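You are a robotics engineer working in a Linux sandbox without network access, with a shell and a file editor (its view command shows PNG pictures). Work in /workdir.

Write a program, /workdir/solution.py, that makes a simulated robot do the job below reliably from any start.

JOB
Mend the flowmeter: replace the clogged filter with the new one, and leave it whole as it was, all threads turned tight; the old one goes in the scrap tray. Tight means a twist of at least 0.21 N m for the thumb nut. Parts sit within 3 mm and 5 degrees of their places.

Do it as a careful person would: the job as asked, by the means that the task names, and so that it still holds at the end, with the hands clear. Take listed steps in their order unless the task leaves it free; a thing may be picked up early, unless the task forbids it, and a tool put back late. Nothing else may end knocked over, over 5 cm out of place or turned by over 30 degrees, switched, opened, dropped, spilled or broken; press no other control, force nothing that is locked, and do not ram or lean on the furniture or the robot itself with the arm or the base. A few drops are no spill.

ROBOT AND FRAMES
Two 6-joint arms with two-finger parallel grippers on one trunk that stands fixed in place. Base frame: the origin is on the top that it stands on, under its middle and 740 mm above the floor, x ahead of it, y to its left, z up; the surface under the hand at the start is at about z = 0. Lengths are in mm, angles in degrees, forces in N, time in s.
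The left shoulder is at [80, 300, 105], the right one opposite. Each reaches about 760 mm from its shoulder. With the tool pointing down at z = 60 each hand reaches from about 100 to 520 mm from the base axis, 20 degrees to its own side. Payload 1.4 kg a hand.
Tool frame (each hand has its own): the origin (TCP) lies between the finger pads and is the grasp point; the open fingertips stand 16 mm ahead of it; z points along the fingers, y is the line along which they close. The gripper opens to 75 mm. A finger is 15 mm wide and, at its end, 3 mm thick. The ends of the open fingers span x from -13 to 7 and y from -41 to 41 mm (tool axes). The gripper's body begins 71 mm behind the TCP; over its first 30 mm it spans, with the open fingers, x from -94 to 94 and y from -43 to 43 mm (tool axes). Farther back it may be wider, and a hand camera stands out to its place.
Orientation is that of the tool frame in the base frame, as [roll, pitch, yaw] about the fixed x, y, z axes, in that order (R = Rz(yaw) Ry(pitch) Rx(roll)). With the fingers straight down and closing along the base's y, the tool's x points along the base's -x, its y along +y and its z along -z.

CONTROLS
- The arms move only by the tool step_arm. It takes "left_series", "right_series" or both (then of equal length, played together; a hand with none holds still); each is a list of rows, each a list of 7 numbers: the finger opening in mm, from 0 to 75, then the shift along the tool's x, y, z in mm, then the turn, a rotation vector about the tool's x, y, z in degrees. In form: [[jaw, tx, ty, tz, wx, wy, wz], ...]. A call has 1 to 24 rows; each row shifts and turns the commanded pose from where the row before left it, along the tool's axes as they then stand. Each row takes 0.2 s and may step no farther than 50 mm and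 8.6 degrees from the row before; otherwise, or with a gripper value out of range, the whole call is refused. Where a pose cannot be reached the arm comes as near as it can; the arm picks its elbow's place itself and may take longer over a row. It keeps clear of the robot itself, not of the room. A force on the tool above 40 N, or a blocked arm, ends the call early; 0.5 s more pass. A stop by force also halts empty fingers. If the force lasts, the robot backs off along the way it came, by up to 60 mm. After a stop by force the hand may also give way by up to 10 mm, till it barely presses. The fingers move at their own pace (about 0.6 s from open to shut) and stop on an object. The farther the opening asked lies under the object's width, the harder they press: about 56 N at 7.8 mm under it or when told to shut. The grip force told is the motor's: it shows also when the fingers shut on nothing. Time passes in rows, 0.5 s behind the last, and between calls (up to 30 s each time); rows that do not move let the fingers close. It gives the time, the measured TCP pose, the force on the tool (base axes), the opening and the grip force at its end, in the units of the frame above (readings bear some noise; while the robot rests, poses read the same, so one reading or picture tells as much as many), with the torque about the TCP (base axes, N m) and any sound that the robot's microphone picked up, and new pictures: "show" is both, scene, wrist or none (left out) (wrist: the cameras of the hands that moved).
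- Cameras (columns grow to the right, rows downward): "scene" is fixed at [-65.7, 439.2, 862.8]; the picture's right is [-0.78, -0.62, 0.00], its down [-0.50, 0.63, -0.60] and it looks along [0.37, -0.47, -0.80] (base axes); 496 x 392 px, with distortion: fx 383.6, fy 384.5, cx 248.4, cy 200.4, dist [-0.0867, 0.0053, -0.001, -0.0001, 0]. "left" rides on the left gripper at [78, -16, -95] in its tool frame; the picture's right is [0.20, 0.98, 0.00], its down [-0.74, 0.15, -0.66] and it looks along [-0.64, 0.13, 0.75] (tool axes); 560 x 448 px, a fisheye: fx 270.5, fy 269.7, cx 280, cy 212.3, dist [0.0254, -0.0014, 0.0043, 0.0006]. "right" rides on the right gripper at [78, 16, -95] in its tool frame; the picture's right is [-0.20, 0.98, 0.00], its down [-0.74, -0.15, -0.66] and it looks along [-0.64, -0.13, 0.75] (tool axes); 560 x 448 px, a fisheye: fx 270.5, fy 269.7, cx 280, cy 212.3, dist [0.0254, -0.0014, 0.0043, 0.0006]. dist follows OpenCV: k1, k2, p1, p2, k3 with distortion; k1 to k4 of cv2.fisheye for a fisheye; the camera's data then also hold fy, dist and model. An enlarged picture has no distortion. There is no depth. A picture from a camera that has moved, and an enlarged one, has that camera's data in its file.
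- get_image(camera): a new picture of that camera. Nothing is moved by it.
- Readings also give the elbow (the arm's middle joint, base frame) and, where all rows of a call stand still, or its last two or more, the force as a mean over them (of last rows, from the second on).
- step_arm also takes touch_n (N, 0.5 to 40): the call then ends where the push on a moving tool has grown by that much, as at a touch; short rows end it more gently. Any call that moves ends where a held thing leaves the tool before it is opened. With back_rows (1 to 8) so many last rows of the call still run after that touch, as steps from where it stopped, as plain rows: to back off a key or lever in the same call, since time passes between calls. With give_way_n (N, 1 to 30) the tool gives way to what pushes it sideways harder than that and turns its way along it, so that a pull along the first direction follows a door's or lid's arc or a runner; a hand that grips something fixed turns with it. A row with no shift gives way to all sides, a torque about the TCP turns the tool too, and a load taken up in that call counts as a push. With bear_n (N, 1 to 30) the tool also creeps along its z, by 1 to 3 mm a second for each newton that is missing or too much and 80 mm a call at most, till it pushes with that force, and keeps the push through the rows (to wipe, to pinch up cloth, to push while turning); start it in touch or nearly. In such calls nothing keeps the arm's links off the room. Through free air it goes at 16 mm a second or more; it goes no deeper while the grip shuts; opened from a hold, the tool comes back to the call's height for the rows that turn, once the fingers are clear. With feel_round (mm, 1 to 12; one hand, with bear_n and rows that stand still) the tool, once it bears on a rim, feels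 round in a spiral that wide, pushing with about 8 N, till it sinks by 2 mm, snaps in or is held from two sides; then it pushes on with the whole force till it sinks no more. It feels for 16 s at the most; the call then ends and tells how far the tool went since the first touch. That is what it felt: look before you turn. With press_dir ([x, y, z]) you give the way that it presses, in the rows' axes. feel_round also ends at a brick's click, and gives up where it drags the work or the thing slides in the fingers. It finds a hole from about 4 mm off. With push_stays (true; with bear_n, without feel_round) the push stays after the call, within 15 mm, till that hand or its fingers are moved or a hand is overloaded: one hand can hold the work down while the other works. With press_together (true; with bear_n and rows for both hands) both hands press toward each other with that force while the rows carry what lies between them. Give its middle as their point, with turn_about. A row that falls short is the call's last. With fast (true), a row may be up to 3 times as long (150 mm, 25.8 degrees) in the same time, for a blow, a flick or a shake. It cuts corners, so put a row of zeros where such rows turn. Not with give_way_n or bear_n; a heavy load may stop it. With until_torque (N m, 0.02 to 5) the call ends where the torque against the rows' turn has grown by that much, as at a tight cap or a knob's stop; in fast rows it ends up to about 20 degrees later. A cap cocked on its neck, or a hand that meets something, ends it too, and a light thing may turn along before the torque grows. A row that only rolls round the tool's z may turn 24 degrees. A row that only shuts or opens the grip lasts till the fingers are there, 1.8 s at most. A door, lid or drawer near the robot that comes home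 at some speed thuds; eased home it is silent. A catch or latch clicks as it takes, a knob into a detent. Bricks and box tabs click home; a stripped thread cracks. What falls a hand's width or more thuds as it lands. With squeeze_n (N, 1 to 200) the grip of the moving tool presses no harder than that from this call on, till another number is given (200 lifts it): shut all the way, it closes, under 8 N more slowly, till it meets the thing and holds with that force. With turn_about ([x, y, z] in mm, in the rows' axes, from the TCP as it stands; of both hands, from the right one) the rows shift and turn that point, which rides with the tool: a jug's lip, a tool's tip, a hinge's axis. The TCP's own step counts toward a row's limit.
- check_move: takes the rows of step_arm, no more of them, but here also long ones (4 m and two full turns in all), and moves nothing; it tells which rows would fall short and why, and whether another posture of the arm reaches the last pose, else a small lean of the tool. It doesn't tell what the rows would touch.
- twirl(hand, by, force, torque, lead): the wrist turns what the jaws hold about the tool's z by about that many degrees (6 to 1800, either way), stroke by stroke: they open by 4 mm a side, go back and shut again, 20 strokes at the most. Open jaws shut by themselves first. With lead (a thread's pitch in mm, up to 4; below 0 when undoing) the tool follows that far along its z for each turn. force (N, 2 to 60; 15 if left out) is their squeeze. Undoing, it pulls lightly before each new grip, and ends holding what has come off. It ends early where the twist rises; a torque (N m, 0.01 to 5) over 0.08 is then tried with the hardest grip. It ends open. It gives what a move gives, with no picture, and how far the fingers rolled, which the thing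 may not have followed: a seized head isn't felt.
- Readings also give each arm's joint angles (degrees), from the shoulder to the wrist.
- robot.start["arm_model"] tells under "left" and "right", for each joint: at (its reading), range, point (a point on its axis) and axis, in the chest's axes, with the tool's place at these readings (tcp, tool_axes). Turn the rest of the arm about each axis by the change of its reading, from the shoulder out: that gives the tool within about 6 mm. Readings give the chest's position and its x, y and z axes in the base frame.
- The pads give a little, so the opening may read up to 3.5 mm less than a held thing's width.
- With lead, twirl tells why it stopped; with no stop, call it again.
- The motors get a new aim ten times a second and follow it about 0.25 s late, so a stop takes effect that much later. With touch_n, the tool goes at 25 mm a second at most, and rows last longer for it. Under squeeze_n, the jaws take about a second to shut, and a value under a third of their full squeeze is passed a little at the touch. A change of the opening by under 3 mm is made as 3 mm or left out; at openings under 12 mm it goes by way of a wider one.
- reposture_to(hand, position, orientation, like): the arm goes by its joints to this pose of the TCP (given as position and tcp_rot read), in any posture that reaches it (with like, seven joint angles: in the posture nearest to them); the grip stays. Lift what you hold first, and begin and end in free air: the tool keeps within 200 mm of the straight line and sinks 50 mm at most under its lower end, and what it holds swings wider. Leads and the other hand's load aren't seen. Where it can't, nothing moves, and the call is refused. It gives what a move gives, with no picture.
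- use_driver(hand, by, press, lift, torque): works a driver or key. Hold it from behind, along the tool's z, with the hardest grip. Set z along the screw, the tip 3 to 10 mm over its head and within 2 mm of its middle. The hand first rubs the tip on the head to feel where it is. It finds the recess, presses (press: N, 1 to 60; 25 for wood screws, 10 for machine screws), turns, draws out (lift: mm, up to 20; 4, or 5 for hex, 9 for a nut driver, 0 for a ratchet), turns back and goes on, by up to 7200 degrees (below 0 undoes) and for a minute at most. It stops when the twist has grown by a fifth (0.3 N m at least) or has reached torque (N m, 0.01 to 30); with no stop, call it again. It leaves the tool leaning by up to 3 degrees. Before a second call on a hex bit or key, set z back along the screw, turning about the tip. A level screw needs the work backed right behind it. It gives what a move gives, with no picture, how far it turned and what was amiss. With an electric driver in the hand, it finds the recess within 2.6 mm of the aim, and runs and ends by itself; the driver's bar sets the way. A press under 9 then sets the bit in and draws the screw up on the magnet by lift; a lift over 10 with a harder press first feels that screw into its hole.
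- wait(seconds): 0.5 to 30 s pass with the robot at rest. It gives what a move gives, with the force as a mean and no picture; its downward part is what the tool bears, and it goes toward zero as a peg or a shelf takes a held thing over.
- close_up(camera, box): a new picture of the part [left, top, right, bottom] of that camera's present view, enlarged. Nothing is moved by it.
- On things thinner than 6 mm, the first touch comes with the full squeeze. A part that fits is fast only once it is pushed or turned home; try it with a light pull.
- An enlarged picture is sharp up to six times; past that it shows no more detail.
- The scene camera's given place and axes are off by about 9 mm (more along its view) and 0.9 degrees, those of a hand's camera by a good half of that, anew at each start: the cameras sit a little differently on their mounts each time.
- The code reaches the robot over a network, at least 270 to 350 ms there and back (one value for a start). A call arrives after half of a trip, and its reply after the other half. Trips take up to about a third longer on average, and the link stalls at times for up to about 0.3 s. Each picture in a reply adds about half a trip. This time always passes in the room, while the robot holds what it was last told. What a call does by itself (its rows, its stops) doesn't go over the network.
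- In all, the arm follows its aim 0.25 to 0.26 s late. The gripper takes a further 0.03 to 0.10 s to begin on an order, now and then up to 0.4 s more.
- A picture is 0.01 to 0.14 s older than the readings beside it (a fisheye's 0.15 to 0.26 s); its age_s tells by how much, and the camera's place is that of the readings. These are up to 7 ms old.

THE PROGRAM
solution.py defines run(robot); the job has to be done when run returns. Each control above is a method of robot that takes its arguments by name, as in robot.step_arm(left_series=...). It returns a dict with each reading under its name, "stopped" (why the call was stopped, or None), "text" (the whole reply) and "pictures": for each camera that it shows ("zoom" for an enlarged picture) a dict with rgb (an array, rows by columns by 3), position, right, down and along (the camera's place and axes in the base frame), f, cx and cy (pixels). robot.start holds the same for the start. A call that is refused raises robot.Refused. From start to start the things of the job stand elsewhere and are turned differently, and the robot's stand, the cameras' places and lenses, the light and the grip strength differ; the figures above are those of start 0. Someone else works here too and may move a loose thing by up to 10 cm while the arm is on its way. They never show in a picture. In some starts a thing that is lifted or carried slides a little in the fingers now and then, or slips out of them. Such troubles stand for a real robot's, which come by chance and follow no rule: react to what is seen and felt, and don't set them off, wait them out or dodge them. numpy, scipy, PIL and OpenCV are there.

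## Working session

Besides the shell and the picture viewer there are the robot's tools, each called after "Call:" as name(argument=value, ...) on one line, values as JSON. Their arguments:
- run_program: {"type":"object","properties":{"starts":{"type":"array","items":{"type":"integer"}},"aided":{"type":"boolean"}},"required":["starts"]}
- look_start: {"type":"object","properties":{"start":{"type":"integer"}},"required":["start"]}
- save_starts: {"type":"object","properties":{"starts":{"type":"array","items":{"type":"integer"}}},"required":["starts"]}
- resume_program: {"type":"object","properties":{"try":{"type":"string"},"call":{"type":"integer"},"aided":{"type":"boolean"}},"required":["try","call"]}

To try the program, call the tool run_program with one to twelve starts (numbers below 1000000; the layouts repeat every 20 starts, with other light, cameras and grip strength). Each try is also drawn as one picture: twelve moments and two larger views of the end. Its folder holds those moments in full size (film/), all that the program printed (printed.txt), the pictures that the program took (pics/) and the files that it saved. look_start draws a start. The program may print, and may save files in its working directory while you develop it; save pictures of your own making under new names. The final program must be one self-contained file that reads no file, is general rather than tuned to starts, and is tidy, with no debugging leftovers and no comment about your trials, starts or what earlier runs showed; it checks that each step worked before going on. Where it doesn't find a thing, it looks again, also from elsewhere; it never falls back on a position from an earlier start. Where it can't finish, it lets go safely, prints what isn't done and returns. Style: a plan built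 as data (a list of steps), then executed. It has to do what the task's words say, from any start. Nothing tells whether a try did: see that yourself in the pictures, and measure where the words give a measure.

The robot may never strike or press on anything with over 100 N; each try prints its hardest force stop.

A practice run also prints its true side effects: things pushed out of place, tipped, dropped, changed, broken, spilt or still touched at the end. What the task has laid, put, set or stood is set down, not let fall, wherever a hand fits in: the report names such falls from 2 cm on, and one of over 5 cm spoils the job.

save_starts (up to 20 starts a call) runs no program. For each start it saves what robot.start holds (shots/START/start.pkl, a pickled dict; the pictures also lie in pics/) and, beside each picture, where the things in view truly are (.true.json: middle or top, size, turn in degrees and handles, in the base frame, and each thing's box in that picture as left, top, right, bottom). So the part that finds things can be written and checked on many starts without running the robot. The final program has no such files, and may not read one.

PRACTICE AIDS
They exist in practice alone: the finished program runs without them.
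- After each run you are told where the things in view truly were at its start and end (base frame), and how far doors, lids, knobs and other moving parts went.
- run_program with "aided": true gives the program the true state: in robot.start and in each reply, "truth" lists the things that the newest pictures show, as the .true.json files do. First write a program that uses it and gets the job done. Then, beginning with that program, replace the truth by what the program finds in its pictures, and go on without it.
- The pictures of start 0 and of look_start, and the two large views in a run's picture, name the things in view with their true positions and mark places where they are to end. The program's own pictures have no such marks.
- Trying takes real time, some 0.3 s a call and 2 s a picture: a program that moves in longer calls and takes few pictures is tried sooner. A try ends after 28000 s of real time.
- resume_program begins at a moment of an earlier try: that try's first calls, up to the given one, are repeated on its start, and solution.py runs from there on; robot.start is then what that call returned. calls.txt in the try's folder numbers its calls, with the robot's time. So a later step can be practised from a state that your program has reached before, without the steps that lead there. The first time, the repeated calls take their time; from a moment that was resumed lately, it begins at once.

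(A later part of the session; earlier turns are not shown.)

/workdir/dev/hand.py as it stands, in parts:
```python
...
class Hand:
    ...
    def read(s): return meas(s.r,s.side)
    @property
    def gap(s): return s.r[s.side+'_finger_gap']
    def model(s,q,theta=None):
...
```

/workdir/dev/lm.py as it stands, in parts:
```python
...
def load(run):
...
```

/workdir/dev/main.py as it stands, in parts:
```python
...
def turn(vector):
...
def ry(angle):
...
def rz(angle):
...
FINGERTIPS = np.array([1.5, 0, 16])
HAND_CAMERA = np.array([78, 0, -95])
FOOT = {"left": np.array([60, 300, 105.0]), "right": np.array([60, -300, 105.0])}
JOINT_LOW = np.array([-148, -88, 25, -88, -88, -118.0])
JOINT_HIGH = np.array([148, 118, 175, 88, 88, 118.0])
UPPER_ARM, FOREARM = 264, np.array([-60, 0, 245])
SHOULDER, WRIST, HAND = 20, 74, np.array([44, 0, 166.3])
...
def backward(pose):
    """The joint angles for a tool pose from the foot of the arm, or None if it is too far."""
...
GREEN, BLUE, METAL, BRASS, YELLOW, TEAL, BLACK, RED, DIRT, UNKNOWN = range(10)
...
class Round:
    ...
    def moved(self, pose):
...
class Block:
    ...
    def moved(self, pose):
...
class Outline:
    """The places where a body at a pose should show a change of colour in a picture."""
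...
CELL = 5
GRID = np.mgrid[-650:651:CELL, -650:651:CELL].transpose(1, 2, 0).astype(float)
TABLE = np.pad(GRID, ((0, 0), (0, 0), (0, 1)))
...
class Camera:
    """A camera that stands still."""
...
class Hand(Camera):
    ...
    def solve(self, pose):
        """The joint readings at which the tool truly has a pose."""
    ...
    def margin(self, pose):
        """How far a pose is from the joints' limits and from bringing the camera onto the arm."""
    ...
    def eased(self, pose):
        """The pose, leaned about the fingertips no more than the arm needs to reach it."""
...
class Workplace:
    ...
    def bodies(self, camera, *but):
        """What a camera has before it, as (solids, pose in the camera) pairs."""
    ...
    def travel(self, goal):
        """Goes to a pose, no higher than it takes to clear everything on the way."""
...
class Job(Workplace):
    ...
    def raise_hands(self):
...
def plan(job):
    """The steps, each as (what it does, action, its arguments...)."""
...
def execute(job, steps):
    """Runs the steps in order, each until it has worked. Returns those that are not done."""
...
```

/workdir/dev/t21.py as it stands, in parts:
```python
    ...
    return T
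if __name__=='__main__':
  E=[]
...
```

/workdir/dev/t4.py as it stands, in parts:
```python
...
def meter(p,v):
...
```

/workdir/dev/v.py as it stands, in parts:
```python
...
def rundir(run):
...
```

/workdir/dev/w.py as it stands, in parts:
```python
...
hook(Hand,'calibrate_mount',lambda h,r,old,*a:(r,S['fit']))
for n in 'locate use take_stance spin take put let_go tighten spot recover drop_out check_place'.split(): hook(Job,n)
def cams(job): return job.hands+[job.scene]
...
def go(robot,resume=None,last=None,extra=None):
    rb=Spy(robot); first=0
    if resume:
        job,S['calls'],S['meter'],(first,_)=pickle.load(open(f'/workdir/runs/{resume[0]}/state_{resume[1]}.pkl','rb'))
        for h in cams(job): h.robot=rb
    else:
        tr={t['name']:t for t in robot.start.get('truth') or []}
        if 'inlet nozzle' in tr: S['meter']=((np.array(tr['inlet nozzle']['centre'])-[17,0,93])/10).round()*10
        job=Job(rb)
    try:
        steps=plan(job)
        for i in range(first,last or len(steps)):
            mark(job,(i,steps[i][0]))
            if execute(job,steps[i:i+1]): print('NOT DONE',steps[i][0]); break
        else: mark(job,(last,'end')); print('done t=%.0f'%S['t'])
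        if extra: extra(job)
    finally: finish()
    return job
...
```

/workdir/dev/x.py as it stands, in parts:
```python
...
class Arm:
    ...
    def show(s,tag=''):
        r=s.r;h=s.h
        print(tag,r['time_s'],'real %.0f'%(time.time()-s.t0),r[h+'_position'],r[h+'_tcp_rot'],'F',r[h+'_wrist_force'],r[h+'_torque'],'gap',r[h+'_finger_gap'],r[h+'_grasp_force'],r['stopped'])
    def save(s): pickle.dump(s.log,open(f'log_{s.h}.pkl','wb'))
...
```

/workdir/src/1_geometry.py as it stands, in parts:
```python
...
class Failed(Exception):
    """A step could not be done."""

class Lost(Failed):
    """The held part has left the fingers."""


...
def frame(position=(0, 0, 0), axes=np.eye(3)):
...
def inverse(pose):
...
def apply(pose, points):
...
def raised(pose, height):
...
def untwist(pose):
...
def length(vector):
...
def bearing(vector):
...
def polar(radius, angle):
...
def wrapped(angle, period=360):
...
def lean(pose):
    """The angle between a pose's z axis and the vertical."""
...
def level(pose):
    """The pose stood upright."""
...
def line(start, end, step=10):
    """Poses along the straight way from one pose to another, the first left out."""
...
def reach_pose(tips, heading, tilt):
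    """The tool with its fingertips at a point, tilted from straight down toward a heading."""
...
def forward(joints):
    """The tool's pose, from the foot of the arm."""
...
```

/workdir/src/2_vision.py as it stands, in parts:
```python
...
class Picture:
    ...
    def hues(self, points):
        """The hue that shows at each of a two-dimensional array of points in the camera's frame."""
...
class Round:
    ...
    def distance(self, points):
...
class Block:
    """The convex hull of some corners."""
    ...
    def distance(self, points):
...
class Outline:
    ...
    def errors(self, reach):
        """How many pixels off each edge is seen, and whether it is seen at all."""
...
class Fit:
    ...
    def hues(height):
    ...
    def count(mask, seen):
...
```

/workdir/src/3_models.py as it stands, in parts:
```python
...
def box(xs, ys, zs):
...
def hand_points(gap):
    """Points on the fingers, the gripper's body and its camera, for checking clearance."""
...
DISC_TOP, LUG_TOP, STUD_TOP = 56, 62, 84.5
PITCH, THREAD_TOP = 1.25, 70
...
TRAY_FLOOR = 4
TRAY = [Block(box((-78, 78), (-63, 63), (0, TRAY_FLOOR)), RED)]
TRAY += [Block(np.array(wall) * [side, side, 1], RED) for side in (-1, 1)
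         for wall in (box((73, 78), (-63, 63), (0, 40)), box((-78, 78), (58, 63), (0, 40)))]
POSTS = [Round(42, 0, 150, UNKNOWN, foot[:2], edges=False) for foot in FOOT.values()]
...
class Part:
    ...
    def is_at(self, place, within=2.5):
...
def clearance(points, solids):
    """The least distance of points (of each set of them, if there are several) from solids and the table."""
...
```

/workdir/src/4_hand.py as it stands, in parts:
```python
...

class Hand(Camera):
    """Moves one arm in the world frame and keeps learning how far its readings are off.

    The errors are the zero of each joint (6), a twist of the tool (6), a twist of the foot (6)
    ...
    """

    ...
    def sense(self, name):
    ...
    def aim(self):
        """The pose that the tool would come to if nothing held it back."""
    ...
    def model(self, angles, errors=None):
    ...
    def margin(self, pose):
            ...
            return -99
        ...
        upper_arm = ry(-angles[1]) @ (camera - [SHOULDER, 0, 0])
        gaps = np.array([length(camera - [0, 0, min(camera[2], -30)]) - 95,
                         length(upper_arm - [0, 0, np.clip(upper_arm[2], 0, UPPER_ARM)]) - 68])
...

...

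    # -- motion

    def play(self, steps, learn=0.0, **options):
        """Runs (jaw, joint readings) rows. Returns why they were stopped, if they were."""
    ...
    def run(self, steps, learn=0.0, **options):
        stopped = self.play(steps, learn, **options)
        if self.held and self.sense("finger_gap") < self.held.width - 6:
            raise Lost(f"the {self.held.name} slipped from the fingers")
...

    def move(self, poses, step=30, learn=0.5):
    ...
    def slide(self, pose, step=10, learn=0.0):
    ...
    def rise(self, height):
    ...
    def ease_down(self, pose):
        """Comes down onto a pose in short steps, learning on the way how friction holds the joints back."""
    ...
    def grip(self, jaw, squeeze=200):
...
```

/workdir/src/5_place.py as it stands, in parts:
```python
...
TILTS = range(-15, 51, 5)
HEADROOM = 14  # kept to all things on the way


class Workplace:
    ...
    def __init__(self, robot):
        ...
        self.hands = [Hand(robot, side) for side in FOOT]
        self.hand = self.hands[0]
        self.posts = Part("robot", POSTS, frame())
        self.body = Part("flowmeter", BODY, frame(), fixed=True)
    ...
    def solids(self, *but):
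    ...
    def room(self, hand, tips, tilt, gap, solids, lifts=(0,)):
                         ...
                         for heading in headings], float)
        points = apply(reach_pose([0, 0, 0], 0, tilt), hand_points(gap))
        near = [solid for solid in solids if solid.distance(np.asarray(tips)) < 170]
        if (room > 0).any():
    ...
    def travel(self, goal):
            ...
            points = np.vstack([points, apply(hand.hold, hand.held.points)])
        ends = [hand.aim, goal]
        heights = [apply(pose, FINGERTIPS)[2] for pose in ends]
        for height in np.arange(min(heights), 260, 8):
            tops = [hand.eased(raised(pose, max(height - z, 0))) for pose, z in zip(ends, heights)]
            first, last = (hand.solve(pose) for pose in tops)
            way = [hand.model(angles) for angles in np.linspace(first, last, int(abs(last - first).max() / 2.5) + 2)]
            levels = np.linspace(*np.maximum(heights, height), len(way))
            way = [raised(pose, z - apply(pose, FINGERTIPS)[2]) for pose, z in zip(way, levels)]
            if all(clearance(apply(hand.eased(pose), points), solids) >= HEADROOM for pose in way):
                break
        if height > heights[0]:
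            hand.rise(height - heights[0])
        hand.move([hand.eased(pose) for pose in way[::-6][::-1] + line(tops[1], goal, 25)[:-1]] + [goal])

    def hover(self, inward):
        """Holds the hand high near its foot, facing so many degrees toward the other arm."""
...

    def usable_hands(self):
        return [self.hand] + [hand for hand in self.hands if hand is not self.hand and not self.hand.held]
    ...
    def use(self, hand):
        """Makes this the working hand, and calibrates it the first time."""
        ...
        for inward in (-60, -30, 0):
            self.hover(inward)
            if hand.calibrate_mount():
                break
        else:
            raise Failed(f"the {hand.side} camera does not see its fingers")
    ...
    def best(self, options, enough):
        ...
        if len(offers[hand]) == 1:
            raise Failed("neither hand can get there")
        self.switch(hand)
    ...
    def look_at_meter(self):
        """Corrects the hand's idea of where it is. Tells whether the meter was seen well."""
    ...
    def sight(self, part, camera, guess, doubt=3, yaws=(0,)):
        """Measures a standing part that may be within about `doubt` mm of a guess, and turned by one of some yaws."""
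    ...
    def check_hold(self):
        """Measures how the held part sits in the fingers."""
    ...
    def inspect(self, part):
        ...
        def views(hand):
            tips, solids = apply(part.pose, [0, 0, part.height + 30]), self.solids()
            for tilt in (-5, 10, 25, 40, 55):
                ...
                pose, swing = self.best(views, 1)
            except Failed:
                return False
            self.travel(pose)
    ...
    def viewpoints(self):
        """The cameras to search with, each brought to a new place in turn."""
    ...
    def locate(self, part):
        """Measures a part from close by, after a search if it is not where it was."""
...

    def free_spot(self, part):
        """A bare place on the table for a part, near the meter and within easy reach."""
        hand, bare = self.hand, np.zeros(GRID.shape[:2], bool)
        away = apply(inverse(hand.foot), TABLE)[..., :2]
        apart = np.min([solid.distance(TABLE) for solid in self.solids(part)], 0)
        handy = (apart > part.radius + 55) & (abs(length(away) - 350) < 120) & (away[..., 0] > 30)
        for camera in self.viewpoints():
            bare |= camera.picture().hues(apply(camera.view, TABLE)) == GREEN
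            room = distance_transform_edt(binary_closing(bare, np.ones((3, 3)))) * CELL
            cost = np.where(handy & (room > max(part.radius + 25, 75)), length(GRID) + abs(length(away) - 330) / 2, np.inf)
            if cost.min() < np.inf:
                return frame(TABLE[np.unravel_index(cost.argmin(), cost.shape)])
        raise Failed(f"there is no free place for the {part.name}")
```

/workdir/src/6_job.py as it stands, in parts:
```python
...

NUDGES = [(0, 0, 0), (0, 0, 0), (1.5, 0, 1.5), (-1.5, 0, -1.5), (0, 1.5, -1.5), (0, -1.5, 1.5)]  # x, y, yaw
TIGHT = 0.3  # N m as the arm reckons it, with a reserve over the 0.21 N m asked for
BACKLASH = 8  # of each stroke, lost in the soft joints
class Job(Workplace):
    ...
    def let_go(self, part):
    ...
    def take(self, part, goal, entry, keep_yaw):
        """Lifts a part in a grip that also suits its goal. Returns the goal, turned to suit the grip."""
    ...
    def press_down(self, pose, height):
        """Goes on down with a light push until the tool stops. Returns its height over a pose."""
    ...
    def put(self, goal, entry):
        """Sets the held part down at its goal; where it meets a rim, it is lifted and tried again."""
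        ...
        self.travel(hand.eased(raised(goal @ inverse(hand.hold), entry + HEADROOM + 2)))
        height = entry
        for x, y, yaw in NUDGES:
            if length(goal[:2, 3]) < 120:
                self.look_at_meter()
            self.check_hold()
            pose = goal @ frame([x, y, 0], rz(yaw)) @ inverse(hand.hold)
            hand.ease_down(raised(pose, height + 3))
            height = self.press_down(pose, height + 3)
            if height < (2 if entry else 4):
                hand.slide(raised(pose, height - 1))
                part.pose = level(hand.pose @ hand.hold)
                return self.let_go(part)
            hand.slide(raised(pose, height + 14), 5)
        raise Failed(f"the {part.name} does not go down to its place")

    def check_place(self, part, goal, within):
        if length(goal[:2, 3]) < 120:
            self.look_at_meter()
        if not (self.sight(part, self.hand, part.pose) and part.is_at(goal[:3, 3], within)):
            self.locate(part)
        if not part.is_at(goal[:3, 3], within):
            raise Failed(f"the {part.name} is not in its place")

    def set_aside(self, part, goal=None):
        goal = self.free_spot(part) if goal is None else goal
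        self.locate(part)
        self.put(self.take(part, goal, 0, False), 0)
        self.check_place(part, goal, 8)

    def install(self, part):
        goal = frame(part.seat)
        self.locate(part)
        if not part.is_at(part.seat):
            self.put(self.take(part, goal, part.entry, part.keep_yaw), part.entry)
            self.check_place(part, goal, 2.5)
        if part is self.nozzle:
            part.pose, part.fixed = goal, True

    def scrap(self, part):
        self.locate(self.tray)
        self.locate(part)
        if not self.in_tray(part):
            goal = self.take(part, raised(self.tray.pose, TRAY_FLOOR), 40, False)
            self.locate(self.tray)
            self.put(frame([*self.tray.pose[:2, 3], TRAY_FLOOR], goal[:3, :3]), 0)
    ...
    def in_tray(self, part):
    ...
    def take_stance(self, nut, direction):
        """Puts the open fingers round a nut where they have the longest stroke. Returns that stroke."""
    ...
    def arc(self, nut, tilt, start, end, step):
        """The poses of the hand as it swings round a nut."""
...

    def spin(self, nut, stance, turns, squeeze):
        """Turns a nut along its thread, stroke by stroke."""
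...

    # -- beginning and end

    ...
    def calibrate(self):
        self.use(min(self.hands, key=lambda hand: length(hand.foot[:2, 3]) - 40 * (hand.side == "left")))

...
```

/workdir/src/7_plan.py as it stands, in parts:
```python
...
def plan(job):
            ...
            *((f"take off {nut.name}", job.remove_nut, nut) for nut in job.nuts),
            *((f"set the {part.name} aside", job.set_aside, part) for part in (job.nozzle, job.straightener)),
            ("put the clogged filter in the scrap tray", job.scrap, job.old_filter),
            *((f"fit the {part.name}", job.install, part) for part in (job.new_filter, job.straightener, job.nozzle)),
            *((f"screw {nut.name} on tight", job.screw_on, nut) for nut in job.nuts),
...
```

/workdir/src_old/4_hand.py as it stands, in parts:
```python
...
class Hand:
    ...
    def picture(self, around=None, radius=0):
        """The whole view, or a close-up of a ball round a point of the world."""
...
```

View /workdir/view/a.png

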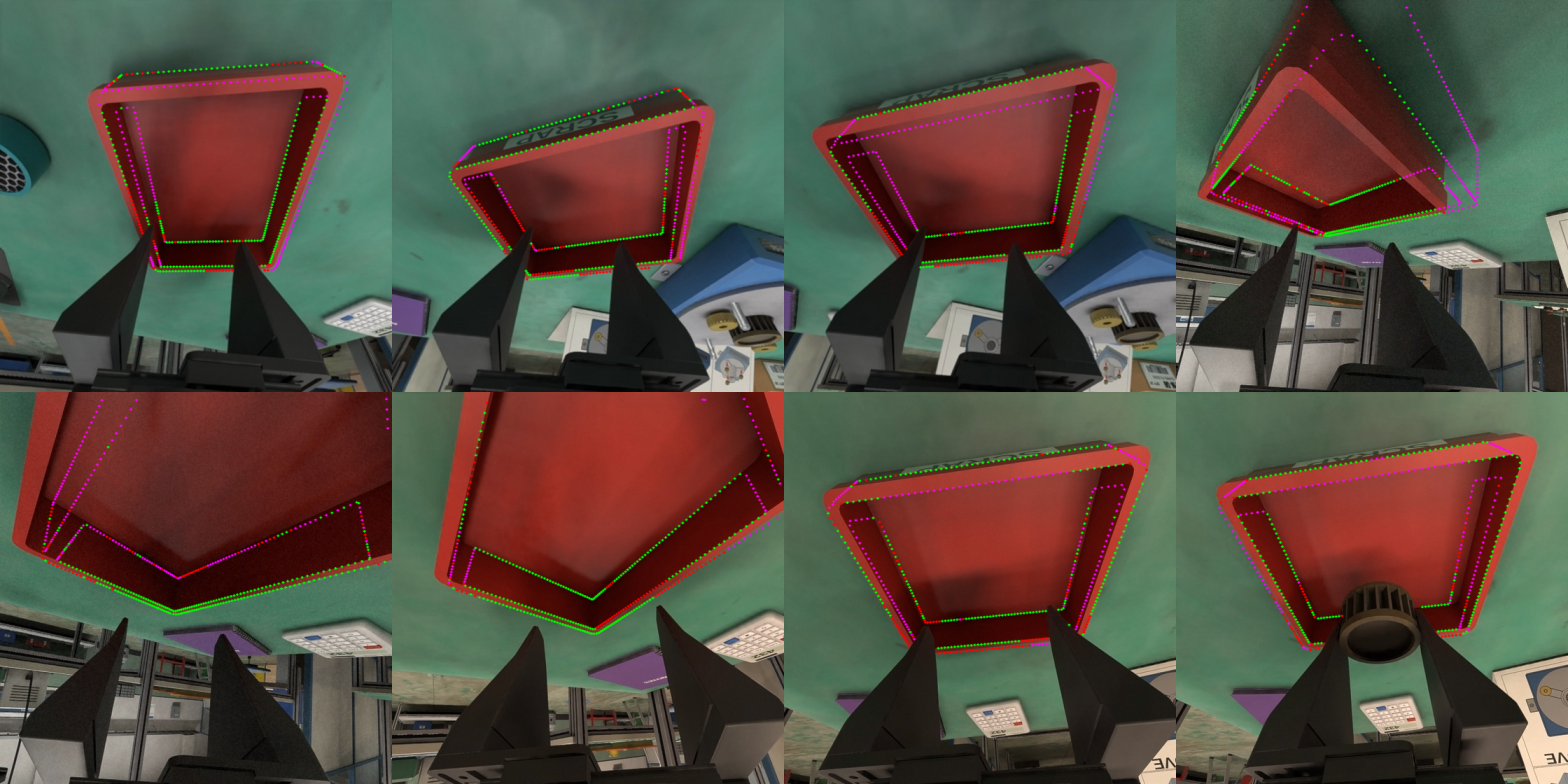

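```bash
cd /workdir; cat > solution.py <<'E'
import sys; sys.path.insert(0,'/workdir/dev')
from w import *
import re
def run(robot):
    job=Job(robot); job.raise_hands(); h=job.hand=job.hands[0]; h.errors[:]=0
    job.travel(h.eased(reach_pose([330,250,130],-10,10)))
    rng=np.random.default_rng(0); out=[]
    while len(out)<260:
        b=rng.uniform(-80,60); tips=np.r_[FOOT['left'][:2]+polar(rng.uniform(80,240),b),rng.choice([12,60,100,160])]
        P=reach_pose(tips,b+rng.uniform(-120,120),rng.uniform(-15,50))
        q=h.solve(P)
        if q is None or min(*(q-JOINT_LOW),*(JOINT_HIGH-q))<1 or h.margin(P)<-8: continue
        Q=np.linspace(h.command,q,25); W=[forward(x) for x in Q]
        rows=[np.r_[75,m[:3],np.degrees(m[3:])].round(4).tolist() for m in (untwist(inverse(a)@b) for a,b in zip(W,W[1:]))]
        r=robot.check_move(left_series=rows); out.append((Q,r['text']))
    pickle.dump(out,open('cm.pkl','wb'))
E
head -5 /dev/null
```

```text
(no output)
```

Call:
run_program(starts=[7])

```text
start 7: the program ran to its end; ended at 113 s after 267 calls; force stops 0; side effects: none; picture: runs/022_start7/film.png
truly, at the start (base frame, mm): new filter middle [173.0, 243.0, 14.0], turned -163.0 degrees; flow straightener middle [360.0, 0.0, 91.0], turned -90.0 degrees; inlet nozzle middle [377.0, 0.0, 93.0], turned -90.0 degrees; thumb nut middle [428.0, 0.0, 70.0], turned -90.0 degrees; thumb nut middle [326.0, 59.0, 70.0], turned -90.0 degrees; thumb nut middle [326.0, -59.0, 70.0], turned -90.0 degrees; scrap top [322.0, -293.0, 4.0], turned -85.0 degrees; scrap tray middle [322.0, -293.0, 20.0], turned -85.0 degrees; leaflet middle [630.0, 101.0, 133.0], turned -72.0 degrees; calculator middle [690.0, -340.0, 10.0], turned -84.0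 degrees; carton middle [680.0, 470.0, 40.0], turned -85.0 degrees; notebook middle [640.0, -530.0, 7.0], turned -104.0 degrees
truly, at the end (base frame, mm): flow straightener middle [360.0, 0.0, 91.0], turned -90.0 degrees; inlet nozzle middle [377.0, 0.0, 93.0], turned -90.0 degrees; thumb nut middle [428.0, 0.0, 70.0], turned -90.0 degrees; thumb nut middle [326.0, 59.0, 70.0], turned -90.0 degrees; thumb nut middle [326.0, -59.0, 70.0], turned -90.0 degrees; scrap top [322.0, -293.0, 4.0], turned -85.0 degrees; scrap tray middle [322.0, -293.0, 20.0], turned -85.0 degrees; leaflet middle [630.0, 101.0, 133.0], turned -72.0 degrees; carton middle [680.0, 470.0, 40.0], turned -85.0 degrees
```

```bash
cd /workdir; cat > dev/t22.py <<'E'
from v import *
import re,collections
D=pickle.load(open(rundir('22')+'/cm.pkl','rb'))
print(collections.Counter(re.sub(r'[-\d.]+','#',t)[:170] for Q,t in D).most_common(6))
def feats(q):
    T=forward(q); cam=rz(-q[0])@apply(T,HAND_CAMERA); ua=ry(-q[1])@(cam-[SHOULDER,0,0])
    return [length(apply(T,FINGERTIPS)[:2]),apply(T,FINGERTIPS)[2]+105,length(cam-[0,0,min(cam[2],-30)])-95,length(ua-[0,0,np.clip(ua[2],0,UPPER_ARM)])-68,*cam]
bad=[];ok=[]
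for Q,t in D:
    m=re.search(r'row (\d+): the arm would meet',t)
    if m: bad.append(feats(Q[int(m[1])]))
    else: ok.append(feats(Q[-1]))
bad=np.array(bad);ok=np.array(ok); print(len(bad),len(ok))
print(bad[np.argsort(-bad[:,2:4].min(1))][:25].round(0)); print(np.sort(ok[:,2])[:20].round(0),np.sort(ok[:,3])[:20].round(0))
E
cd dev; python3 t22.py
```

```text
[('every row is in reach', 211), ("left hand would fall short: row # (row #: the arm would meet the robot's body; short by # mm and # degrees; no clear posture reaches the last pose from here; it does with", 8), ("left hand would fall short: row #, #, #, # (row #: the arm would meet the robot's body; short by # mm and # degrees; no clear posture reaches the last pose from here; it ", 6), ("left hand would fall short: row #, #, # (row #: the arm would meet the robot's body; short by # mm and # degrees; no clear posture reaches the last pose from here; it doe", 5), ("left hand would fall short: row #, # (row #: the arm would meet the robot's body; short by # mm and # degrees; no clear posture reaches the last pose from here)", 5), ("left hand would fall short: row #, #, #, #, # (row #: the arm would meet the robot's body; short by # mm and # degrees; no clear posture reaches the last pose from here)", 5)]
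49 211
[[ 143.   12.  100.  109.  176.  -83.  -18.]
 [ 111.   77.   95.   95.  108.  115.   76.]
 [ 111.   75.   86.   87.  120.  102.   60.]
 [ 111.   82.   84.   80.   71.  115.   89.]
 [ 139.   12.   78.   85.   97. -129.   33.]
 [ 129.   40.   69.   74.   89. -115.   46.]
 [ 104.  104.   73.   67.   72.  -96.   88.]
 [ 114.   60.   71.   67.   66.  111.   74.]
 [ 122.   60.   65.   68.  124.   84.   27.]
 [ 106.  100.   65.   63.   88.  -87.   71.]
 [ 123.   32.   62.   70.  119.  -95.   10.]
 [ 125.   44.   60.   61.   66. -109.   59.]
 [ 153.   12.   60.   74.  139.  -68.  -37.]
 [ 105.  100.   64.   59.   64.   92.   83.]
 [ 125.   40.   57.   62.  101.  -98.   26.]
 [ 127.   25.   56.   62.   83.  109.   32.]
 [ 130.   25.   55.   68.  136.   62.  -32.]
 [ 116.   57.   49.   51.   67.  -97.   54.]
 [ 119.   45.   47.   47.   60.  -98.   55.]
 [ 124.   38.   47.   54.  107.  -85.    8.]
 [ 126.   40.   45.   50.   81.  -95.   32.]
 [ 100.  103.   73.   43.   39.  -83.  111.]
 [ 120.   41.   41.   46.   76.   94.   31.]
 [ 113.   56.   31.   35.   76.   81.   30.]
 [ 129.   17.   29.   33.   71.  -83.   29.]]
[-21. -20. -13.  -8.  -5.   1.   2.   8.  14.  14.  14.  15.  16.  17.  17.  20.  20.  20.  21.  21.] [-12. -12. -12. -12.  -6.  -6.  -5.  -4.  -2.  -1.  -1.   1.   1.   4.   4.   5.   7.   7.   8.   9.]
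```

```bash
cd /workdir/dev; cat >> t22.py <<'E'
print('---')
for Q,t in sorted(D,key=lambda d:feats(d[0][-1])[0]):
    f=feats(Q[-1]); T=forward(Q[-1])
    if f[1]<20 and 115<f[0]<185:
        sw=wrapped(bearing(T[:,1])-90-bearing(apply(T,FINGERTIPS))); 
        print('%3d sw %4d tilt %3d q %s %s'%(f[0],sw,180-lean(T),Q[-1].round(0),'BAD' if 'meet' in t else ''))
E
python3 t22.py | awk '/---/{f=1} f'
```

```text
---
116 sw  -50 tilt  23 q [ 58. -44. 153.  60.  21.  62.] BAD
116 sw  -91 tilt   1 q [-69. -32. 150.  62.  -1.  68.] BAD
119 sw   54 tilt  15 q [-36. -39. 151.  59. -13. -56.] BAD
122 sw   62 tilt   5 q [ 76. -20. 144.  59.   4. -42.] BAD
122 sw  -68 tilt  40 q [ 64. -26. 151.  70.  38. 113.] BAD
131 sw   99 tilt   4 q [ 40. -28. 149.  61.   5. -73.] 
136 sw  -66 tilt   3 q [-62. -24. 145.  57.   3.  55.] 
138 sw  108 tilt  13 q [ 59. -25. 150.  59.  13. -71.] BAD
143 sw   98 tilt  21 q [ -66.  -23.  144.   65.  -20. -109.] BAD
145 sw   46 tilt  43 q [-58. -39. 157.  58. -44. -84.] 
147 sw   42 tilt   3 q [ 67. -19. 142.  54.  -2. -35.] 
153 sw   67 tilt  30 q [-83. -27. 148.  58. -31. -88.] BAD
154 sw  -33 tilt  19 q [-33. -33. 150.  48.  11.  35.] BAD
155 sw   94 tilt  14 q [ 49. -23. 144.  61. -15. -96.] 
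159 sw   41 tilt   5 q [ 15. -18. 142.  52.  -3. -36.] 
164 sw   -8 tilt   0 q [ 21.  -9. 135.  54.  -0.   7.] 
164 sw   73 tilt  33 q [-17. -20. 145.  59. -33. -97.] 
165 sw  -35 tilt  12 q [  0.   2. 129.  60.  -5.  23.] 
168 sw   55 tilt  45 q [-28. -24. 152.  55. -46. -93.] 
169 sw  -17 tilt  11 q [-72. -22. 144.  47.   3.  16.] BAD
169 sw  -57 tilt   0 q [ 45. -13. 138.  54.   1.  47.] 
170 sw   30 tilt   9 q [-21.   1. 129.  59.   4. -21.] 
172 sw  -59 tilt  38 q [ 71. -25. 149.  53.  38.  85.] 
173 sw  -71 tilt  48 q [ 69.  -9. 143.  64.  45. 115.] 
175 sw  -94 tilt  23 q [ 16. -15. 139.  62.  23. 106.] 
176 sw   69 tilt   2 q [ 57. -11. 137.  55.   2. -55.] 
177 sw   55 tilt  20 q [ 42. -24. 145.  49. -18. -59.] 
177 sw  -74 tilt   7 q [ 12.  -8. 137.  56.  -6.  55.] 
178 sw  -27 tilt  49 q [ 43. -53. 165.  38.  42.  48.] BAD
```

```bash
cd /workdir/dev; cat >> t22.py <<'E'
print('+++'); b=bad[(bad[:,2:4].min(1)>-3)&(bad[:,0]>135-0.3*bad[:,1])]; print(b.round(0))
E
python3 t22.py | awk '/\+\+\+/{f=1} f'
```

```text
+++
[[ 194.   63.    7.    8.   92.   24.    5.]
 [ 143.   12.  100.  109.  176.  -83.  -18.]
 [ 218.   49.   11.   16.  102.   18.   -7.]
 [ 220.   30.    6.   26.  100.   14.  -48.]
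 [ 106.  100.   65.   63.   88.  -87.   71.]
 [ 122.   60.   65.   68.  124.   84.   27.]
 [ 238.   17.   16.   35.  111.   -9.  -48.]
 [ 104.  104.   73.   67.   72.  -96.   88.]
 [ 130.   25.   55.   68.  136.   62.  -32.]
 [ 125.   40.   57.   62.  101.  -98.   26.]
 [ 126.   40.   45.   50.   81.  -95.   32.]
 [ 111.   82.   84.   80.   71.  115.   89.]
 [ 128.   29.   27.   19.   71.   63.   47.]
 [ 153.   12.   60.   74.  139.  -68.  -37.]
 [ 124.   38.   47.   54.  107.  -85.    8.]
 [ 125.   44.   60.   61.   66. -109.   59.]
 [ 168.   31.    5.    9.   78.   49.    9.]
 [ 215.   12.    3.   23.   96.  -21.  -46.]
 [ 179.   23.    3.    3.   85.   27.   11.]
 [ 139.   12.   78.   85.   97. -129.   33.]
 [ 129.   40.   69.   74.   89. -115.   46.]
 [ 139.   44.   10.    6.   59.   52.   40.]]
```

```bash
cd /workdir; rm -rf src_old; cp -r src src_old; python3 - <<'E'
import re
def sub(f,a,b):
    s=open(f).read(); assert s.count(a)==1,(f,a,s.count(a)); open(f,'w').write(s.replace(a,b))
f='src/1_geometry.py'
sub(f,'''class Lost(Failed):''','''class OutOfReach(Failed):
    """Neither hand can do what is asked."""


class Lost(Failed):''')
f='src/3_models.py'
sub(f,'''TRAY = [Block(box((-78, 78), (-63, 63), (0, TRAY_FLOOR)), RED)]''','''TRAY = [Block(box((-79, 79), (-64, 64), (0, TRAY_FLOOR)), RED)]''')
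sub(f,'''for wall in (box((73, 78), (-63, 63), (0, 40)), box((-78, 78), (58, 63), (0, 40)))]''','''for wall in (box((71, 79), (-64, 64), (0, 40)), box((-79, 79), (56, 64), (0, 40)))]''')
f='src/4_hand.py'
sub(f,'''min(camera[2], -30)]) - 95,''','''min(camera[2], -30)]) - 110,''')
sub(f,'''    # -- motion
''','''    def way(self, start, end):
        """Poses from one to another: the wrist turns evenly, the fingertips go straight but keep off the foot."""
        foot, ends = self.foot, [self.solve(pose) for pose in (start, end)]
        tips = [apply(inverse(foot) @ pose, FINGERTIPS) for pose in (start, end)]
        first, last = (np.array([length(tip[:2]), bearing(tip), tip[2]]) for tip in tips)
        half, poses = np.radians(last[1] - first[1]) / 2, []
        for s in np.linspace(0, 1, int(abs(ends[1] - ends[0]).max() / 2.5) + 2):
            radius, heading, height = first + s * (last - first)
            radius = max(radius * np.cos(half) / max(np.cos((2 * s - 1) * half), 1e-3), min(radius, 240))
            even = inverse(foot) @ self.model(ends[0] + s * (ends[1] - ends[0]))
            tip = apply(even, FINGERTIPS)
            pose = frame([*polar(radius, heading), height], rz(heading - bearing(tip))) @ frame(-tip) @ even
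            poses.append(self.eased(foot @ pose))
        return poses

    # -- motion
''')
sub(f,'''        if self.held and self.sense("finger_gap") < self.held.width - 6:''','''        if self.held and (SLIPPED in str(stopped) or self.sense("finger_gap") < self.held.width - 6):''')
sub(f,'''class Hand(Camera):''','''SLIPPED = "left the tool"  # how the robot words a stop for a slip


class Hand(Camera):''')
f='src/5_place.py'
sub(f,'''HEADROOM = 14  # kept to all things on the way
''','''HEADROOM = 15  # kept to all things on the way
CRUISE = 90  # kept to the table on long ways, since loose things may have been moved
''')
sub(f,'''        self.hand = self.hands[0]
''','''        self.hand = self.hands[0]  # the one at work
''')
sub(f,'''        points = apply(reach_pose([0, 0, 0], 0, tilt), hand_points(gap))
''','''        room = np.minimum(room, length(tips[:2] - hand.foot[:2, 3]) - 165 + 0.4 * tips[2])
        points = apply(reach_pose([0, 0, 0], 0, tilt), hand_points(gap))
''')
s=open(f).read()
a=s.index('        ends = [hand.aim, goal]'); b=s.index('    def hover(')
s=s[:a]+'''        ends = [hand.aim, goal]
        heights = [apply(pose, points)[:, 2].min() for pose in ends]
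        far = length(goal[:2, 3] - hand.aim[:2, 3]) > 70
        for height in np.arange(max(min(heights), CRUISE * far), 260, 8):
            way = hand.way(*(hand.eased(raised(pose, max(height - z, 0))) for pose, z in zip(ends, heights)))
            if all(clearance(apply(pose, points), solids) >= HEADROOM for pose in way):
                break
        if height > heights[0]:
            hand.rise(height - heights[0])
        hand.move(way[::-4][::-1] + [hand.eased(pose) for pose in line(way[-1], goal, 25)[:-1]] + [goal])

'''+s[b:]
open(f,'w').write(s)
sub(f,'''            raise Failed("neither hand can get there")''','''            raise OutOfReach("neither hand can get there")''')
sub(f,'''            except Failed:
                return False''','''            except OutOfReach:
                return False''')
sub(f,'''apply(part.pose, [0, 0, part.height + 30]), self.solids()''','''apply(part.pose, [0, 0, part.height + max(30, 0.8 * part.radius)]), self.solids()''')
sub(f,'''                self.hover(inward)
                yield hand
''','''                self.hover(inward)
                yield hand
                yield self.scene
''')
sub(f,'''    def usable_hands(self):''','''    def nearer_hand(self):
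        return min(self.hands, key=lambda hand: length(hand.foot[:2, 3]) - 40 * (hand.side == "left"))

    def usable_hands(self):''')
s=open(f).read()
a=s.index('    def free_spot(')
s=s[:a]+'''    def free_spot(self, part):
        """A bare place on the table for a part, within easy reach and on the robot's side of the meter if it can be."""
        away = apply(inverse(self.nearer_hand().foot), TABLE)[..., :2]
        beyond = away[..., 0] - inverse(self.nearer_hand().foot)[0, 3]
        cost = length(GRID) + abs(length(away) - 320) / 2 + 3 * np.maximum(beyond, 0)
        need, bare = max(part.radius + 25, 80), np.zeros(cost.shape, bool)
        handy = np.min([solid.distance(TABLE) for solid in self.solids(part)], 0) > need
        handy &= (abs(length(away) - 345) < 125) & (away[..., 0] > 30)
        for looks, camera in enumerate(self.viewpoints()):
            bare |= camera.picture().hues(apply(camera.view, TABLE)) == GREEN
            free = handy & (distance_transform_edt(binary_closing(bare, np.ones((3, 3)))) * CELL > need - 10)
            if free.any() and cost[free].min() < cost[handy].min() + 40 * (looks + 1):
                return frame(TABLE[free][cost[free].argmin()])
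        raise Failed(f"there is no free place for the {part.name}")
'''
open(f,'w').write(s)

f='src/6_job.py'
sub(f,'''NUDGES = [(0, 0, 0), (0, 0, 0), (1.5, 0, 1.5), (-1.5, 0, -1.5), (0, 1.5, -1.5), (0, -1.5, 1.5)]  # x, y, yaw
TIGHT = 0.3  # N m as the arm reckons it, with a reserve over the 0.21 N m asked for''','''NUDGES = [(0, 0, 0), (0, 0, 0), (0.8, 0.8, 1.5), (-0.8, -0.8, -1.5)]  # x, y, yaw
TIGHT = 0.32  # N m beyond the arm's own friction, with a reserve over the 0.21 N m asked for''')
s=open(f).read()
a=s.index('        height = entry\n'); b=s.index('    def scrap(')
s=s[:a]+'''        for x, y, yaw in NUDGES:
            if length(goal[:2, 3]) < 120:
                self.look_at_meter()
            self.check_hold()
            pose = goal @ frame([x, y, 0], rz(yaw)) @ inverse(hand.hold)
            hand.ease_down(raised(pose, entry + 4))
            height = self.press_down(pose, entry + 4)
            if height < (2 if entry else 4):
                hand.slide(raised(pose, height - 1))
                part.pose = level(hand.pose @ hand.hold)
                return self.let_go(part)
            hand.slide(raised(pose, entry + HEADROOM + 8), 5)
        raise Failed(f"the {part.name} does not go down to its place")

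    def lies_at(self, part, goal, within):
        """Looks whether a part is at a place; if it is not, finds out where it is."""
        if length(goal[:2, 3]) < 120 and length(self.hand.pose[:2, 3]) < 150:
            self.look_at_meter()
        if not (self.sight(part, self.hand, part.pose) and part.is_at(goal[:3, 3], within)):
            self.locate(part)
        return part.is_at(goal[:3, 3], within)

    def check_place(self, part, goal, within):
        if not self.lies_at(part, goal, within):
            raise Failed(f"the {part.name} is not in its place")

    def set_aside(self, part, goal):
        self.put(self.take(part, goal, 0, False), 0)
        self.check_place(part, goal, 8)

    def park(self, nut):
        """Stands a loose nut on the meter between two studs, if it is not there yet."""
        goal = frame([*polar(68, bearing(nut.seat) + 60), DISC_TOP])
        if nut.over_seat or not self.lies_at(nut, goal, 8):
            self.set_aside(nut, goal)

    def clear_meter(self):
        for nut in self.nuts:
            self.park(nut)

    def take_off(self, part):
        goal = self.free_spot(part)
        self.locate(part)
        if length(part.pose[:2, 3]) < 150:
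            self.clear_meter()
            self.set_aside(part, goal)

    def install(self, part):
        """Lets a part down into its seat. If no hand reaches both ends, it is handed over by way of the table."""
        goal = frame(part.seat)
        self.locate(part)
        if not part.is_at(part.seat):
            try:
                turned = self.take(part, goal, part.entry, part.keep_yaw)
            except OutOfReach:
                self.set_aside(part, self.free_spot(part))
                turned = self.take(part, goal, part.entry, part.keep_yaw)
            self.put(turned, part.entry)
            self.check_place(part, goal, 2.5)

    def stack(self, part, below=None):
        """Fits a part into the meter, once the one below it is seen in its place."""
        if not part.is_at(part.seat):
            if below:
                self.install(below)
            self.clear_meter()
        self.install(part)
        if part is self.nozzle:
            part.pose, part.fixed = frame(part.seat), True

'''+s[b:]
a=s.index('    def spin('); b=s.index('    # -- beginning and end')
s=s[:a]+'''    def swing_back(self, nut, stance):
        """Lets go of a nut in mid-stroke and returns to the stroke's start."""
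        hand, (tilt, start, end) = self.hand, stance
        heading = (start + end) / 2 + wrapped(bearing(hand.pose[:, 1]) - 90 - (start + end) / 2)
        hand.slide(reach_pose(apply(nut.pose, [0, 0, nut.grip_height]), heading, tilt))
        hand.grip(nut.width + 8)
        hand.move(self.arc(nut, tilt, heading, start, 15))

    def spin(self, nut, stance, turns, squeeze):
        """Turns a nut along its thread, stroke by stroke. On the way down it ends where the fingers slip."""
        hand, (tilt, start, end) = self.hand, stance
        shut, opened, gain = nut.width - 10, nut.width + 8, (abs(end - start) - BACKLASH) / 360
        for _ in range(int(np.ceil(turns / gain))):
            here = hand.command - hand.lag
            nut.pose[2, 3] = np.clip(nut.pose[2, 3] + PITCH * gain * np.sign(end - start), LUG_TOP, THREAD_TOP)
            forth = hand.rows(self.arc(nut, tilt, start, end, 22), shut, 60, 25)
            there = forth[-1][1]
            back = hand.rows(self.arc(nut, tilt, end, start, 22), opened, 60, 25, there)
            stopped = hand.play([(shut, here), *forth, (shut, there), (opened, there), *back], 0.2, fast=True, squeeze_n=squeeze)
            if stopped and SLIPPED not in stopped:
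                raise Failed(f"the {hand.side} arm was stopped: {stopped}")
            if stopped:
                self.swing_back(nut, stance)
                if end < start:
                    return

    def tighten(self, nut, stance):
        """Makes one slow stroke with a hard grip. Tells whether the nut held against it."""
        hand, (tilt, start, end) = self.hand, stance
        heading, twists = start - 8, [0]
        hand.move(self.arc(nut, tilt, start, heading, 4), learn=0)
        friction = max(hand.sense("torque")[2], 0)
        hand.grip(0, 50)
        while heading > end and not (tight := max(twists) > 1.6 * TIGHT or np.sum(np.array(twists) > TIGHT) > 2):
            heading, last = heading - (7 if twists[-1] < 0.12 else 4), heading
            hand.move(self.arc(nut, tilt, last, heading, 8), learn=0)
            twists.append(hand.sense("torque")[2] - friction)
        self.swing_back(nut, stance)
        return tight

    def remove_nut(self, nut):
        nut.fixed = False
        self.locate(nut)
        if nut.over_seat:
            self.spin(nut, self.take_stance(nut, 1), (THREAD_TOP - nut.pose[2, 3]) / PITCH + 0.8, 60)
            self.let_go(nut)
            self.locate(nut)
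        self.park(nut)

    def screw_on(self, nut):
        self.locate(nut)
        if not nut.over_seat:
            self.install(nut)
        stance = self.take_stance(nut, -1)
        self.spin(nut, stance, (nut.pose[2, 3] - LUG_TOP) / PITCH + 0.6, 25)
        tight = any(self.tighten(nut, stance) for _ in range(3))
        self.let_go(nut)
        self.check_place(nut, frame([*nut.seat[:2], LUG_TOP]), 2)
        if not tight:
            raise Failed(f"the {nut.name} is not tight yet")
        nut.pose, nut.fixed = frame([*nut.seat[:2], LUG_TOP]), True

'''+s[b:]
open(f,'w').write(s)
sub(f,'''        self.locate(self.tray)
        self.locate(part)
        if not self.in_tray(part):
            goal =''','''        self.locate(self.tray)
        self.locate(part)
        if not self.in_tray(part):
            self.clear_meter()
            goal =''')
sub(f,'''        self.use(min(self.hands, key=lambda hand: length(hand.foot[:2, 3]) - 40 * (hand.side == "left")))''','''        self.use(self.nearer_hand())''')
f='src/7_plan.py'
sub(f,'''            *((f"set the {part.name} aside", job.set_aside, part) for part in (job.nozzle, job.straightener)),''','''            *((f"take off the {part.name}", job.take_off, part) for part in (job.nozzle, job.straightener)),''')
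sub(f,'''            *((f"fit the {part.name}", job.install, part) for part in (job.new_filter, job.straightener, job.nozzle)),''','''            ("fit the new filter", job.stack, job.new_filter),
            ("fit the flow straightener", job.stack, job.straightener, job.new_filter),
            ("fit the inlet nozzle", job.stack, job.nozzle, job.straightener),''')
E
python3 dev/build.py; sed -i 's/locate use take_stance spin take put let_go tighten spot recover drop_out check_place/locate use take_stance spin take put let_go tighten spot recover drop_out lies_at swing_back/' dev/w.py; cat dev/build.py
```

```text
import glob
open('/workdir/dev/main.py','w').write(''.join(open(f).read() for f in sorted(glob.glob('/workdir/src/[0-9]*.py'))).rstrip()+'\n')
```

```bash
cd /workdir; python3 - <<'E'
f='src/6_job.py'; s=open(f).read()
a='while heading > end and not (tight := max(twists) > 1.6 * TIGHT or np.sum(np.array(twists) > TIGHT) > 2):'
assert a in s
open(f,'w').write(s.replace(a,'while not (tight := max(twists) > 1.6 * TIGHT or np.sum(np.array(twists) > TIGHT) > 2) and heading > end:'))
E
python3 dev/build.py; cat > dev/mock.py <<'E'
# kinematic mock: python3 dev/mock.py layouts seed  (seed>0: loose things get moved)
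import os; os.environ['OMP_NUM_THREADS']=os.environ['OPENBLAS_NUM_THREADS']='1'
import sys,pickle,json,glob,time; sys.path.insert(0,'/workdir/dev')
import main as M
from main import *
cv2.setNumThreads(1); np.set_printoptions(precision=0,suppress=True,linewidth=200)
class Ref(Exception): pass
class Robot:
    Refused=Ref
    def __init__(s,n):
        s.start=pickle.load(open(f'/workdir/shots/{n}/start.pkl','rb')); s.r=dict(s.start); s.t=0; s.worst={}; s.job=None; s.step=''
        s.T={k:frame(s.r[k+'_position'],Rotation.from_euler('xyz',s.r[k+'_tcp_rot'],True).as_matrix()) for k in FOOT}
        s.things={}
        for f in glob.glob(f'/workdir/shots/{n}/pics/*.true.json'):
            d=json.load(open(f)); s.things.update({t['name']:t for t in (d if isinstance(d,list) else d['things'])})
        s.meter=((np.array(s.things['inlet nozzle']['centre'])-[17,0,93])/10).round()*10
        s.tall={}
        for k in ('leaflet','carton','calculator','notebook'):
            if k in s.things:
                t=s.things[k]; a,b,c=np.array(t['size'])/2
                P=box((-a,a),(-b,b),[0])+(box((-a,a),(30,40),[2*c]) if k=='leaflet' else box((-a,a),(-b,b),[2*c]))
                s.tall[k]=Block(P,UNKNOWN).moved(frame([*(t['centre']-s.meter)[:2],0],rz(t['yaw'])))
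    def note(s,k,v):
        if v<s.worst.get(k,(1e9,))[0]: s.worst[k]=(round(v),s.step)
    def step_arm(s,**kw):
        k='left' if 'left_series' in kw else 'right'; s.r=dict(s.r,text='',stopped=None); j=s.job; h=j.hands[k!='left']
        for row in kw[k+'_series']:
            f=3 if kw.get('fast') else 1
            if length(np.array(row[1:4]))>50*f or length(np.array(row[4:]))>8.6*f: raise Ref(f'row too long {row}')
            s.T[k]=s.T[k]@frame(row[1:4],turn(np.radians(row[4:]))); s.t+=.2
            q=backward(frame(-FOOT[k])@s.T[k]); s.note('limit',min(*(q-JOINT_LOW),*(JOINT_HIGH-q)))
            cam=rz(-q[0])@apply(forward(q),HAND_CAMERA); tip=apply(forward(q),FINGERTIPS)
            s.note('self',min(length(cam-[0,0,min(cam[2],-30)])-112,length(tip[:2])-160+.5*(tip[2]+105)))
            if j.truth:
                P=frame(-s.meter)@s.T[k]; pts=apply(P,hand_points(row[0]))
                if h.held: pts=np.vstack([pts,apply(P@h.hold,h.held.points)])
                A=rz(q[0]); p=FOOT[k]-s.meter+A[:,0]*20; J=[p]
                for a,l in zip(q[1:4],([0,0,UPPER_ARM],FOREARM,[0,0,WRIST])): A=A@ry(a); p=p+A@l; J.append(p)
                J.append(apply(P,[-44,0,-90])); arm=np.vstack([np.linspace(a,b,8) for a,b in zip(J,J[1:])])
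                for n,b in s.tall.items(): s.note(n[:4],min(b.distance(pts).min(),b.distance(arm).min()-40))
                s.note('pole',length(arm[:,:2]+s.meter[:2]).min()-65)
        gap=row[0]
        if gap<19: gap=min(j.parts[2:-1],key=lambda p:length(j.truth[p][:3,3]+[0,0,p.grip_height]-apply(h.pose,FINGERTIPS))).width-1.5
        s.t+=1; s.r.update({k+'_finger_gap':gap,k+'_position':s.T[k][:3,3],k+'_tcp_rot':Rotation.from_matrix(s.T[k][:3,:3]).as_euler('xyz',True),k+'_torque':[0,0,.6*(row[0]==0)]}); return s.r
    def reposture_to(s,**kw): return s.r
class FakePic:
    def __init__(s,j): s.j=j
    def hues(s,p):
        j=s.j; S=[x.moved(j.truth[q]) for q in j.truth for x in q.solids]+list(j.rb.tall.values())
        W=TABLE+j.rb.meter
        return np.where((np.min([x.distance(TABLE) for x in S],0)>0)&(W[...,0]>-30)&(abs(W[...,1])<680),GREEN,METAL)
class J(Job):
    truth=None
    def look_at_meter(s): return True
    def check_hold(s): return True
    def spot_meter(s,c):
        rb=s.rb; m=frame(rb.meter); s.scene.mount=s.scene.mount@m; s.posts.pose=inverse(m)
        for h in s.hands: h.anchor=inverse(m)@h.anchor
        s.truth={p:p.pose.copy() for p in s.parts if p.pose is not None}
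        for p in (s.new_filter,s.tray): t=rb.things[p.name]; s.truth[p]=frame([*(t['centre']-rb.meter)[:2],0],rz(t['yaw']))
        return True
    def seen(s,part,camera):
        v=camera.view; return len(Outline(camera.lens,part.solids,v@s.truth[part],s.bodies(camera,part)).points)
    def sight(s,part,camera,guess,doubt=3,yaws=0):
        if length(guess[:3,3]-s.truth[part][:3,3])<9 and s.seen(part,camera)>14: part.pose=s.truth[part].copy(); return True
        return False
    def spot(s,part,camera):
        if camera is s.scene or s.seen(part,camera)>14: part.pose=s.truth[part].copy(); return True
    def press_down(s,pose,h): s.hand.slide(pose); return 0
    def let_go(s,part): s.truth[part]=part.pose.copy(); Job.let_go(s,part)
    def spin(s,nut,st,turns,sq): Job.spin(s,nut,st,.1,sq); nut.pose[2,3]=70 if sq>40 else 62; s.rb.note('stroke',abs(st[1]-st[2]))
    def free_spot(s,p): r=Job.free_spot(s,p); s.log.append('%s@%s'%(p.name[-6:],r[:2,3]+s.rb.meter[:2])); return r
    def take(s,p,*a): r=Job.take(s,p,*a); s.log.append(s.hand.side[0].upper()); return r
Hand.calibrate_mount=lambda h:True
def shove(j,p,rng):
    for _ in range(50):
        P=frame([*polar(rng.uniform(50,100),rng.uniform(0,360)),0])@j.truth[p]@frame(axes=rz(rng.uniform(-20,20))); P[2,3]=0
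        S=[x.moved(j.truth[q]) for q in j.truth if q is not p for x in q.solids]+list(j.rb.tall.values())
        pts=apply(P,p.points); pts=np.vstack([pts,(pts+P[:3,3])/2])
        if min(x.distance(pts).min() for x in S)>12 and P[0,3]+j.rb.meter[0]>60: j.truth[p]=P; j.log.append('%s->%s'%(p.name[-6:],P[:2,3]+j.rb.meter[:2])); return
def one(n,seed):
    rb=Robot(n); j=rb.job=J(rb); j.rb=rb; j.log=[]; rng=np.random.default_rng(seed*100+n); t0=time.time()
    for h in j.hands: h.errors[:]=0
    Camera.picture=lambda c,*a:FakePic(j)
    for i,st in enumerate(plan(j)):
        rb.step=i
        if seed:
            p={10:j.tray,11:j.new_filter,12:j.straightener,13:j.nozzle,15:j.nuts[1]}.get(i)
            if p: shove(j,p,rng)
        if execute(j,[st]): print('NOT DONE',st[0]); break
    print(n,'t%d rt%d'%(rb.t,time.time()-t0),' '.join(j.log),{k:v for k,v in rb.worst.items() if v[0]<{'limit':1,'self':3,'stroke':70}.get(k,25)},flush=True)
if __name__=='__main__':
    for n in eval(sys.argv[1]): one(n,int(sys.argv[2]))
E
(python3 dev/mock.py '[7,12]' 0 > /tmp/a.txt 2>&1 &) ; timeout 550 python3 dev/mock.py '[5,0]' 0; sleep 5; cat /tmp/a.txt
```

```text
Trouble: the inlet nozzle slipped from the fingers
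Trouble: the inlet nozzle slipped from the fingers
Trouble: the inlet nozzle slipped from the fingers
Trouble: the inlet nozzle slipped from the fingers
NOT DONE take off the inlet nozzle
5 t460 rt28 L L L nozzle@[215. 460.] L nozzle@[215. 460.] L nozzle@[215. 460.] L nozzle@[215. 460.] L {}
Trouble: the inlet nozzle slipped from the fingers
Trouble: the inlet nozzle slipped from the fingers
Trouble: the inlet nozzle slipped from the fingers
Trouble: the inlet nozzle slipped from the fingers
NOT DONE take off the inlet nozzle
0 t420 rt26 L L L nozzle@[310. 280.] L nozzle@[310. 280.] L nozzle@[310. 280.] L nozzle@[310. 280.] L {}
Trouble: the inlet nozzle slipped from the fingers
Trouble: the inlet nozzle slipped from the fingers
Trouble: the inlet nozzle slipped from the fingers
Trouble: the inlet nozzle slipped from the fingers
NOT DONE take off the inlet nozzle
7 t434 rt22 L L L nozzle@[155. -50.] L nozzle@[155. -50.] L nozzle@[155. -50.] L nozzle@[155. -50.] L {'stroke': (50, 5)}
Trouble: the inlet nozzle slipped from the fingers
Trouble: the inlet nozzle slipped from the fingers
Trouble: the inlet nozzle slipped from the fingers
Trouble: the inlet nozzle slipped from the fingers
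NOT DONE take off the inlet nozzle
12 t406 rt28 L L L nozzle@[325. 480.] L nozzle@[325. 480.] L nozzle@[325. 480.] L nozzle@[325. 480.] L {}
```

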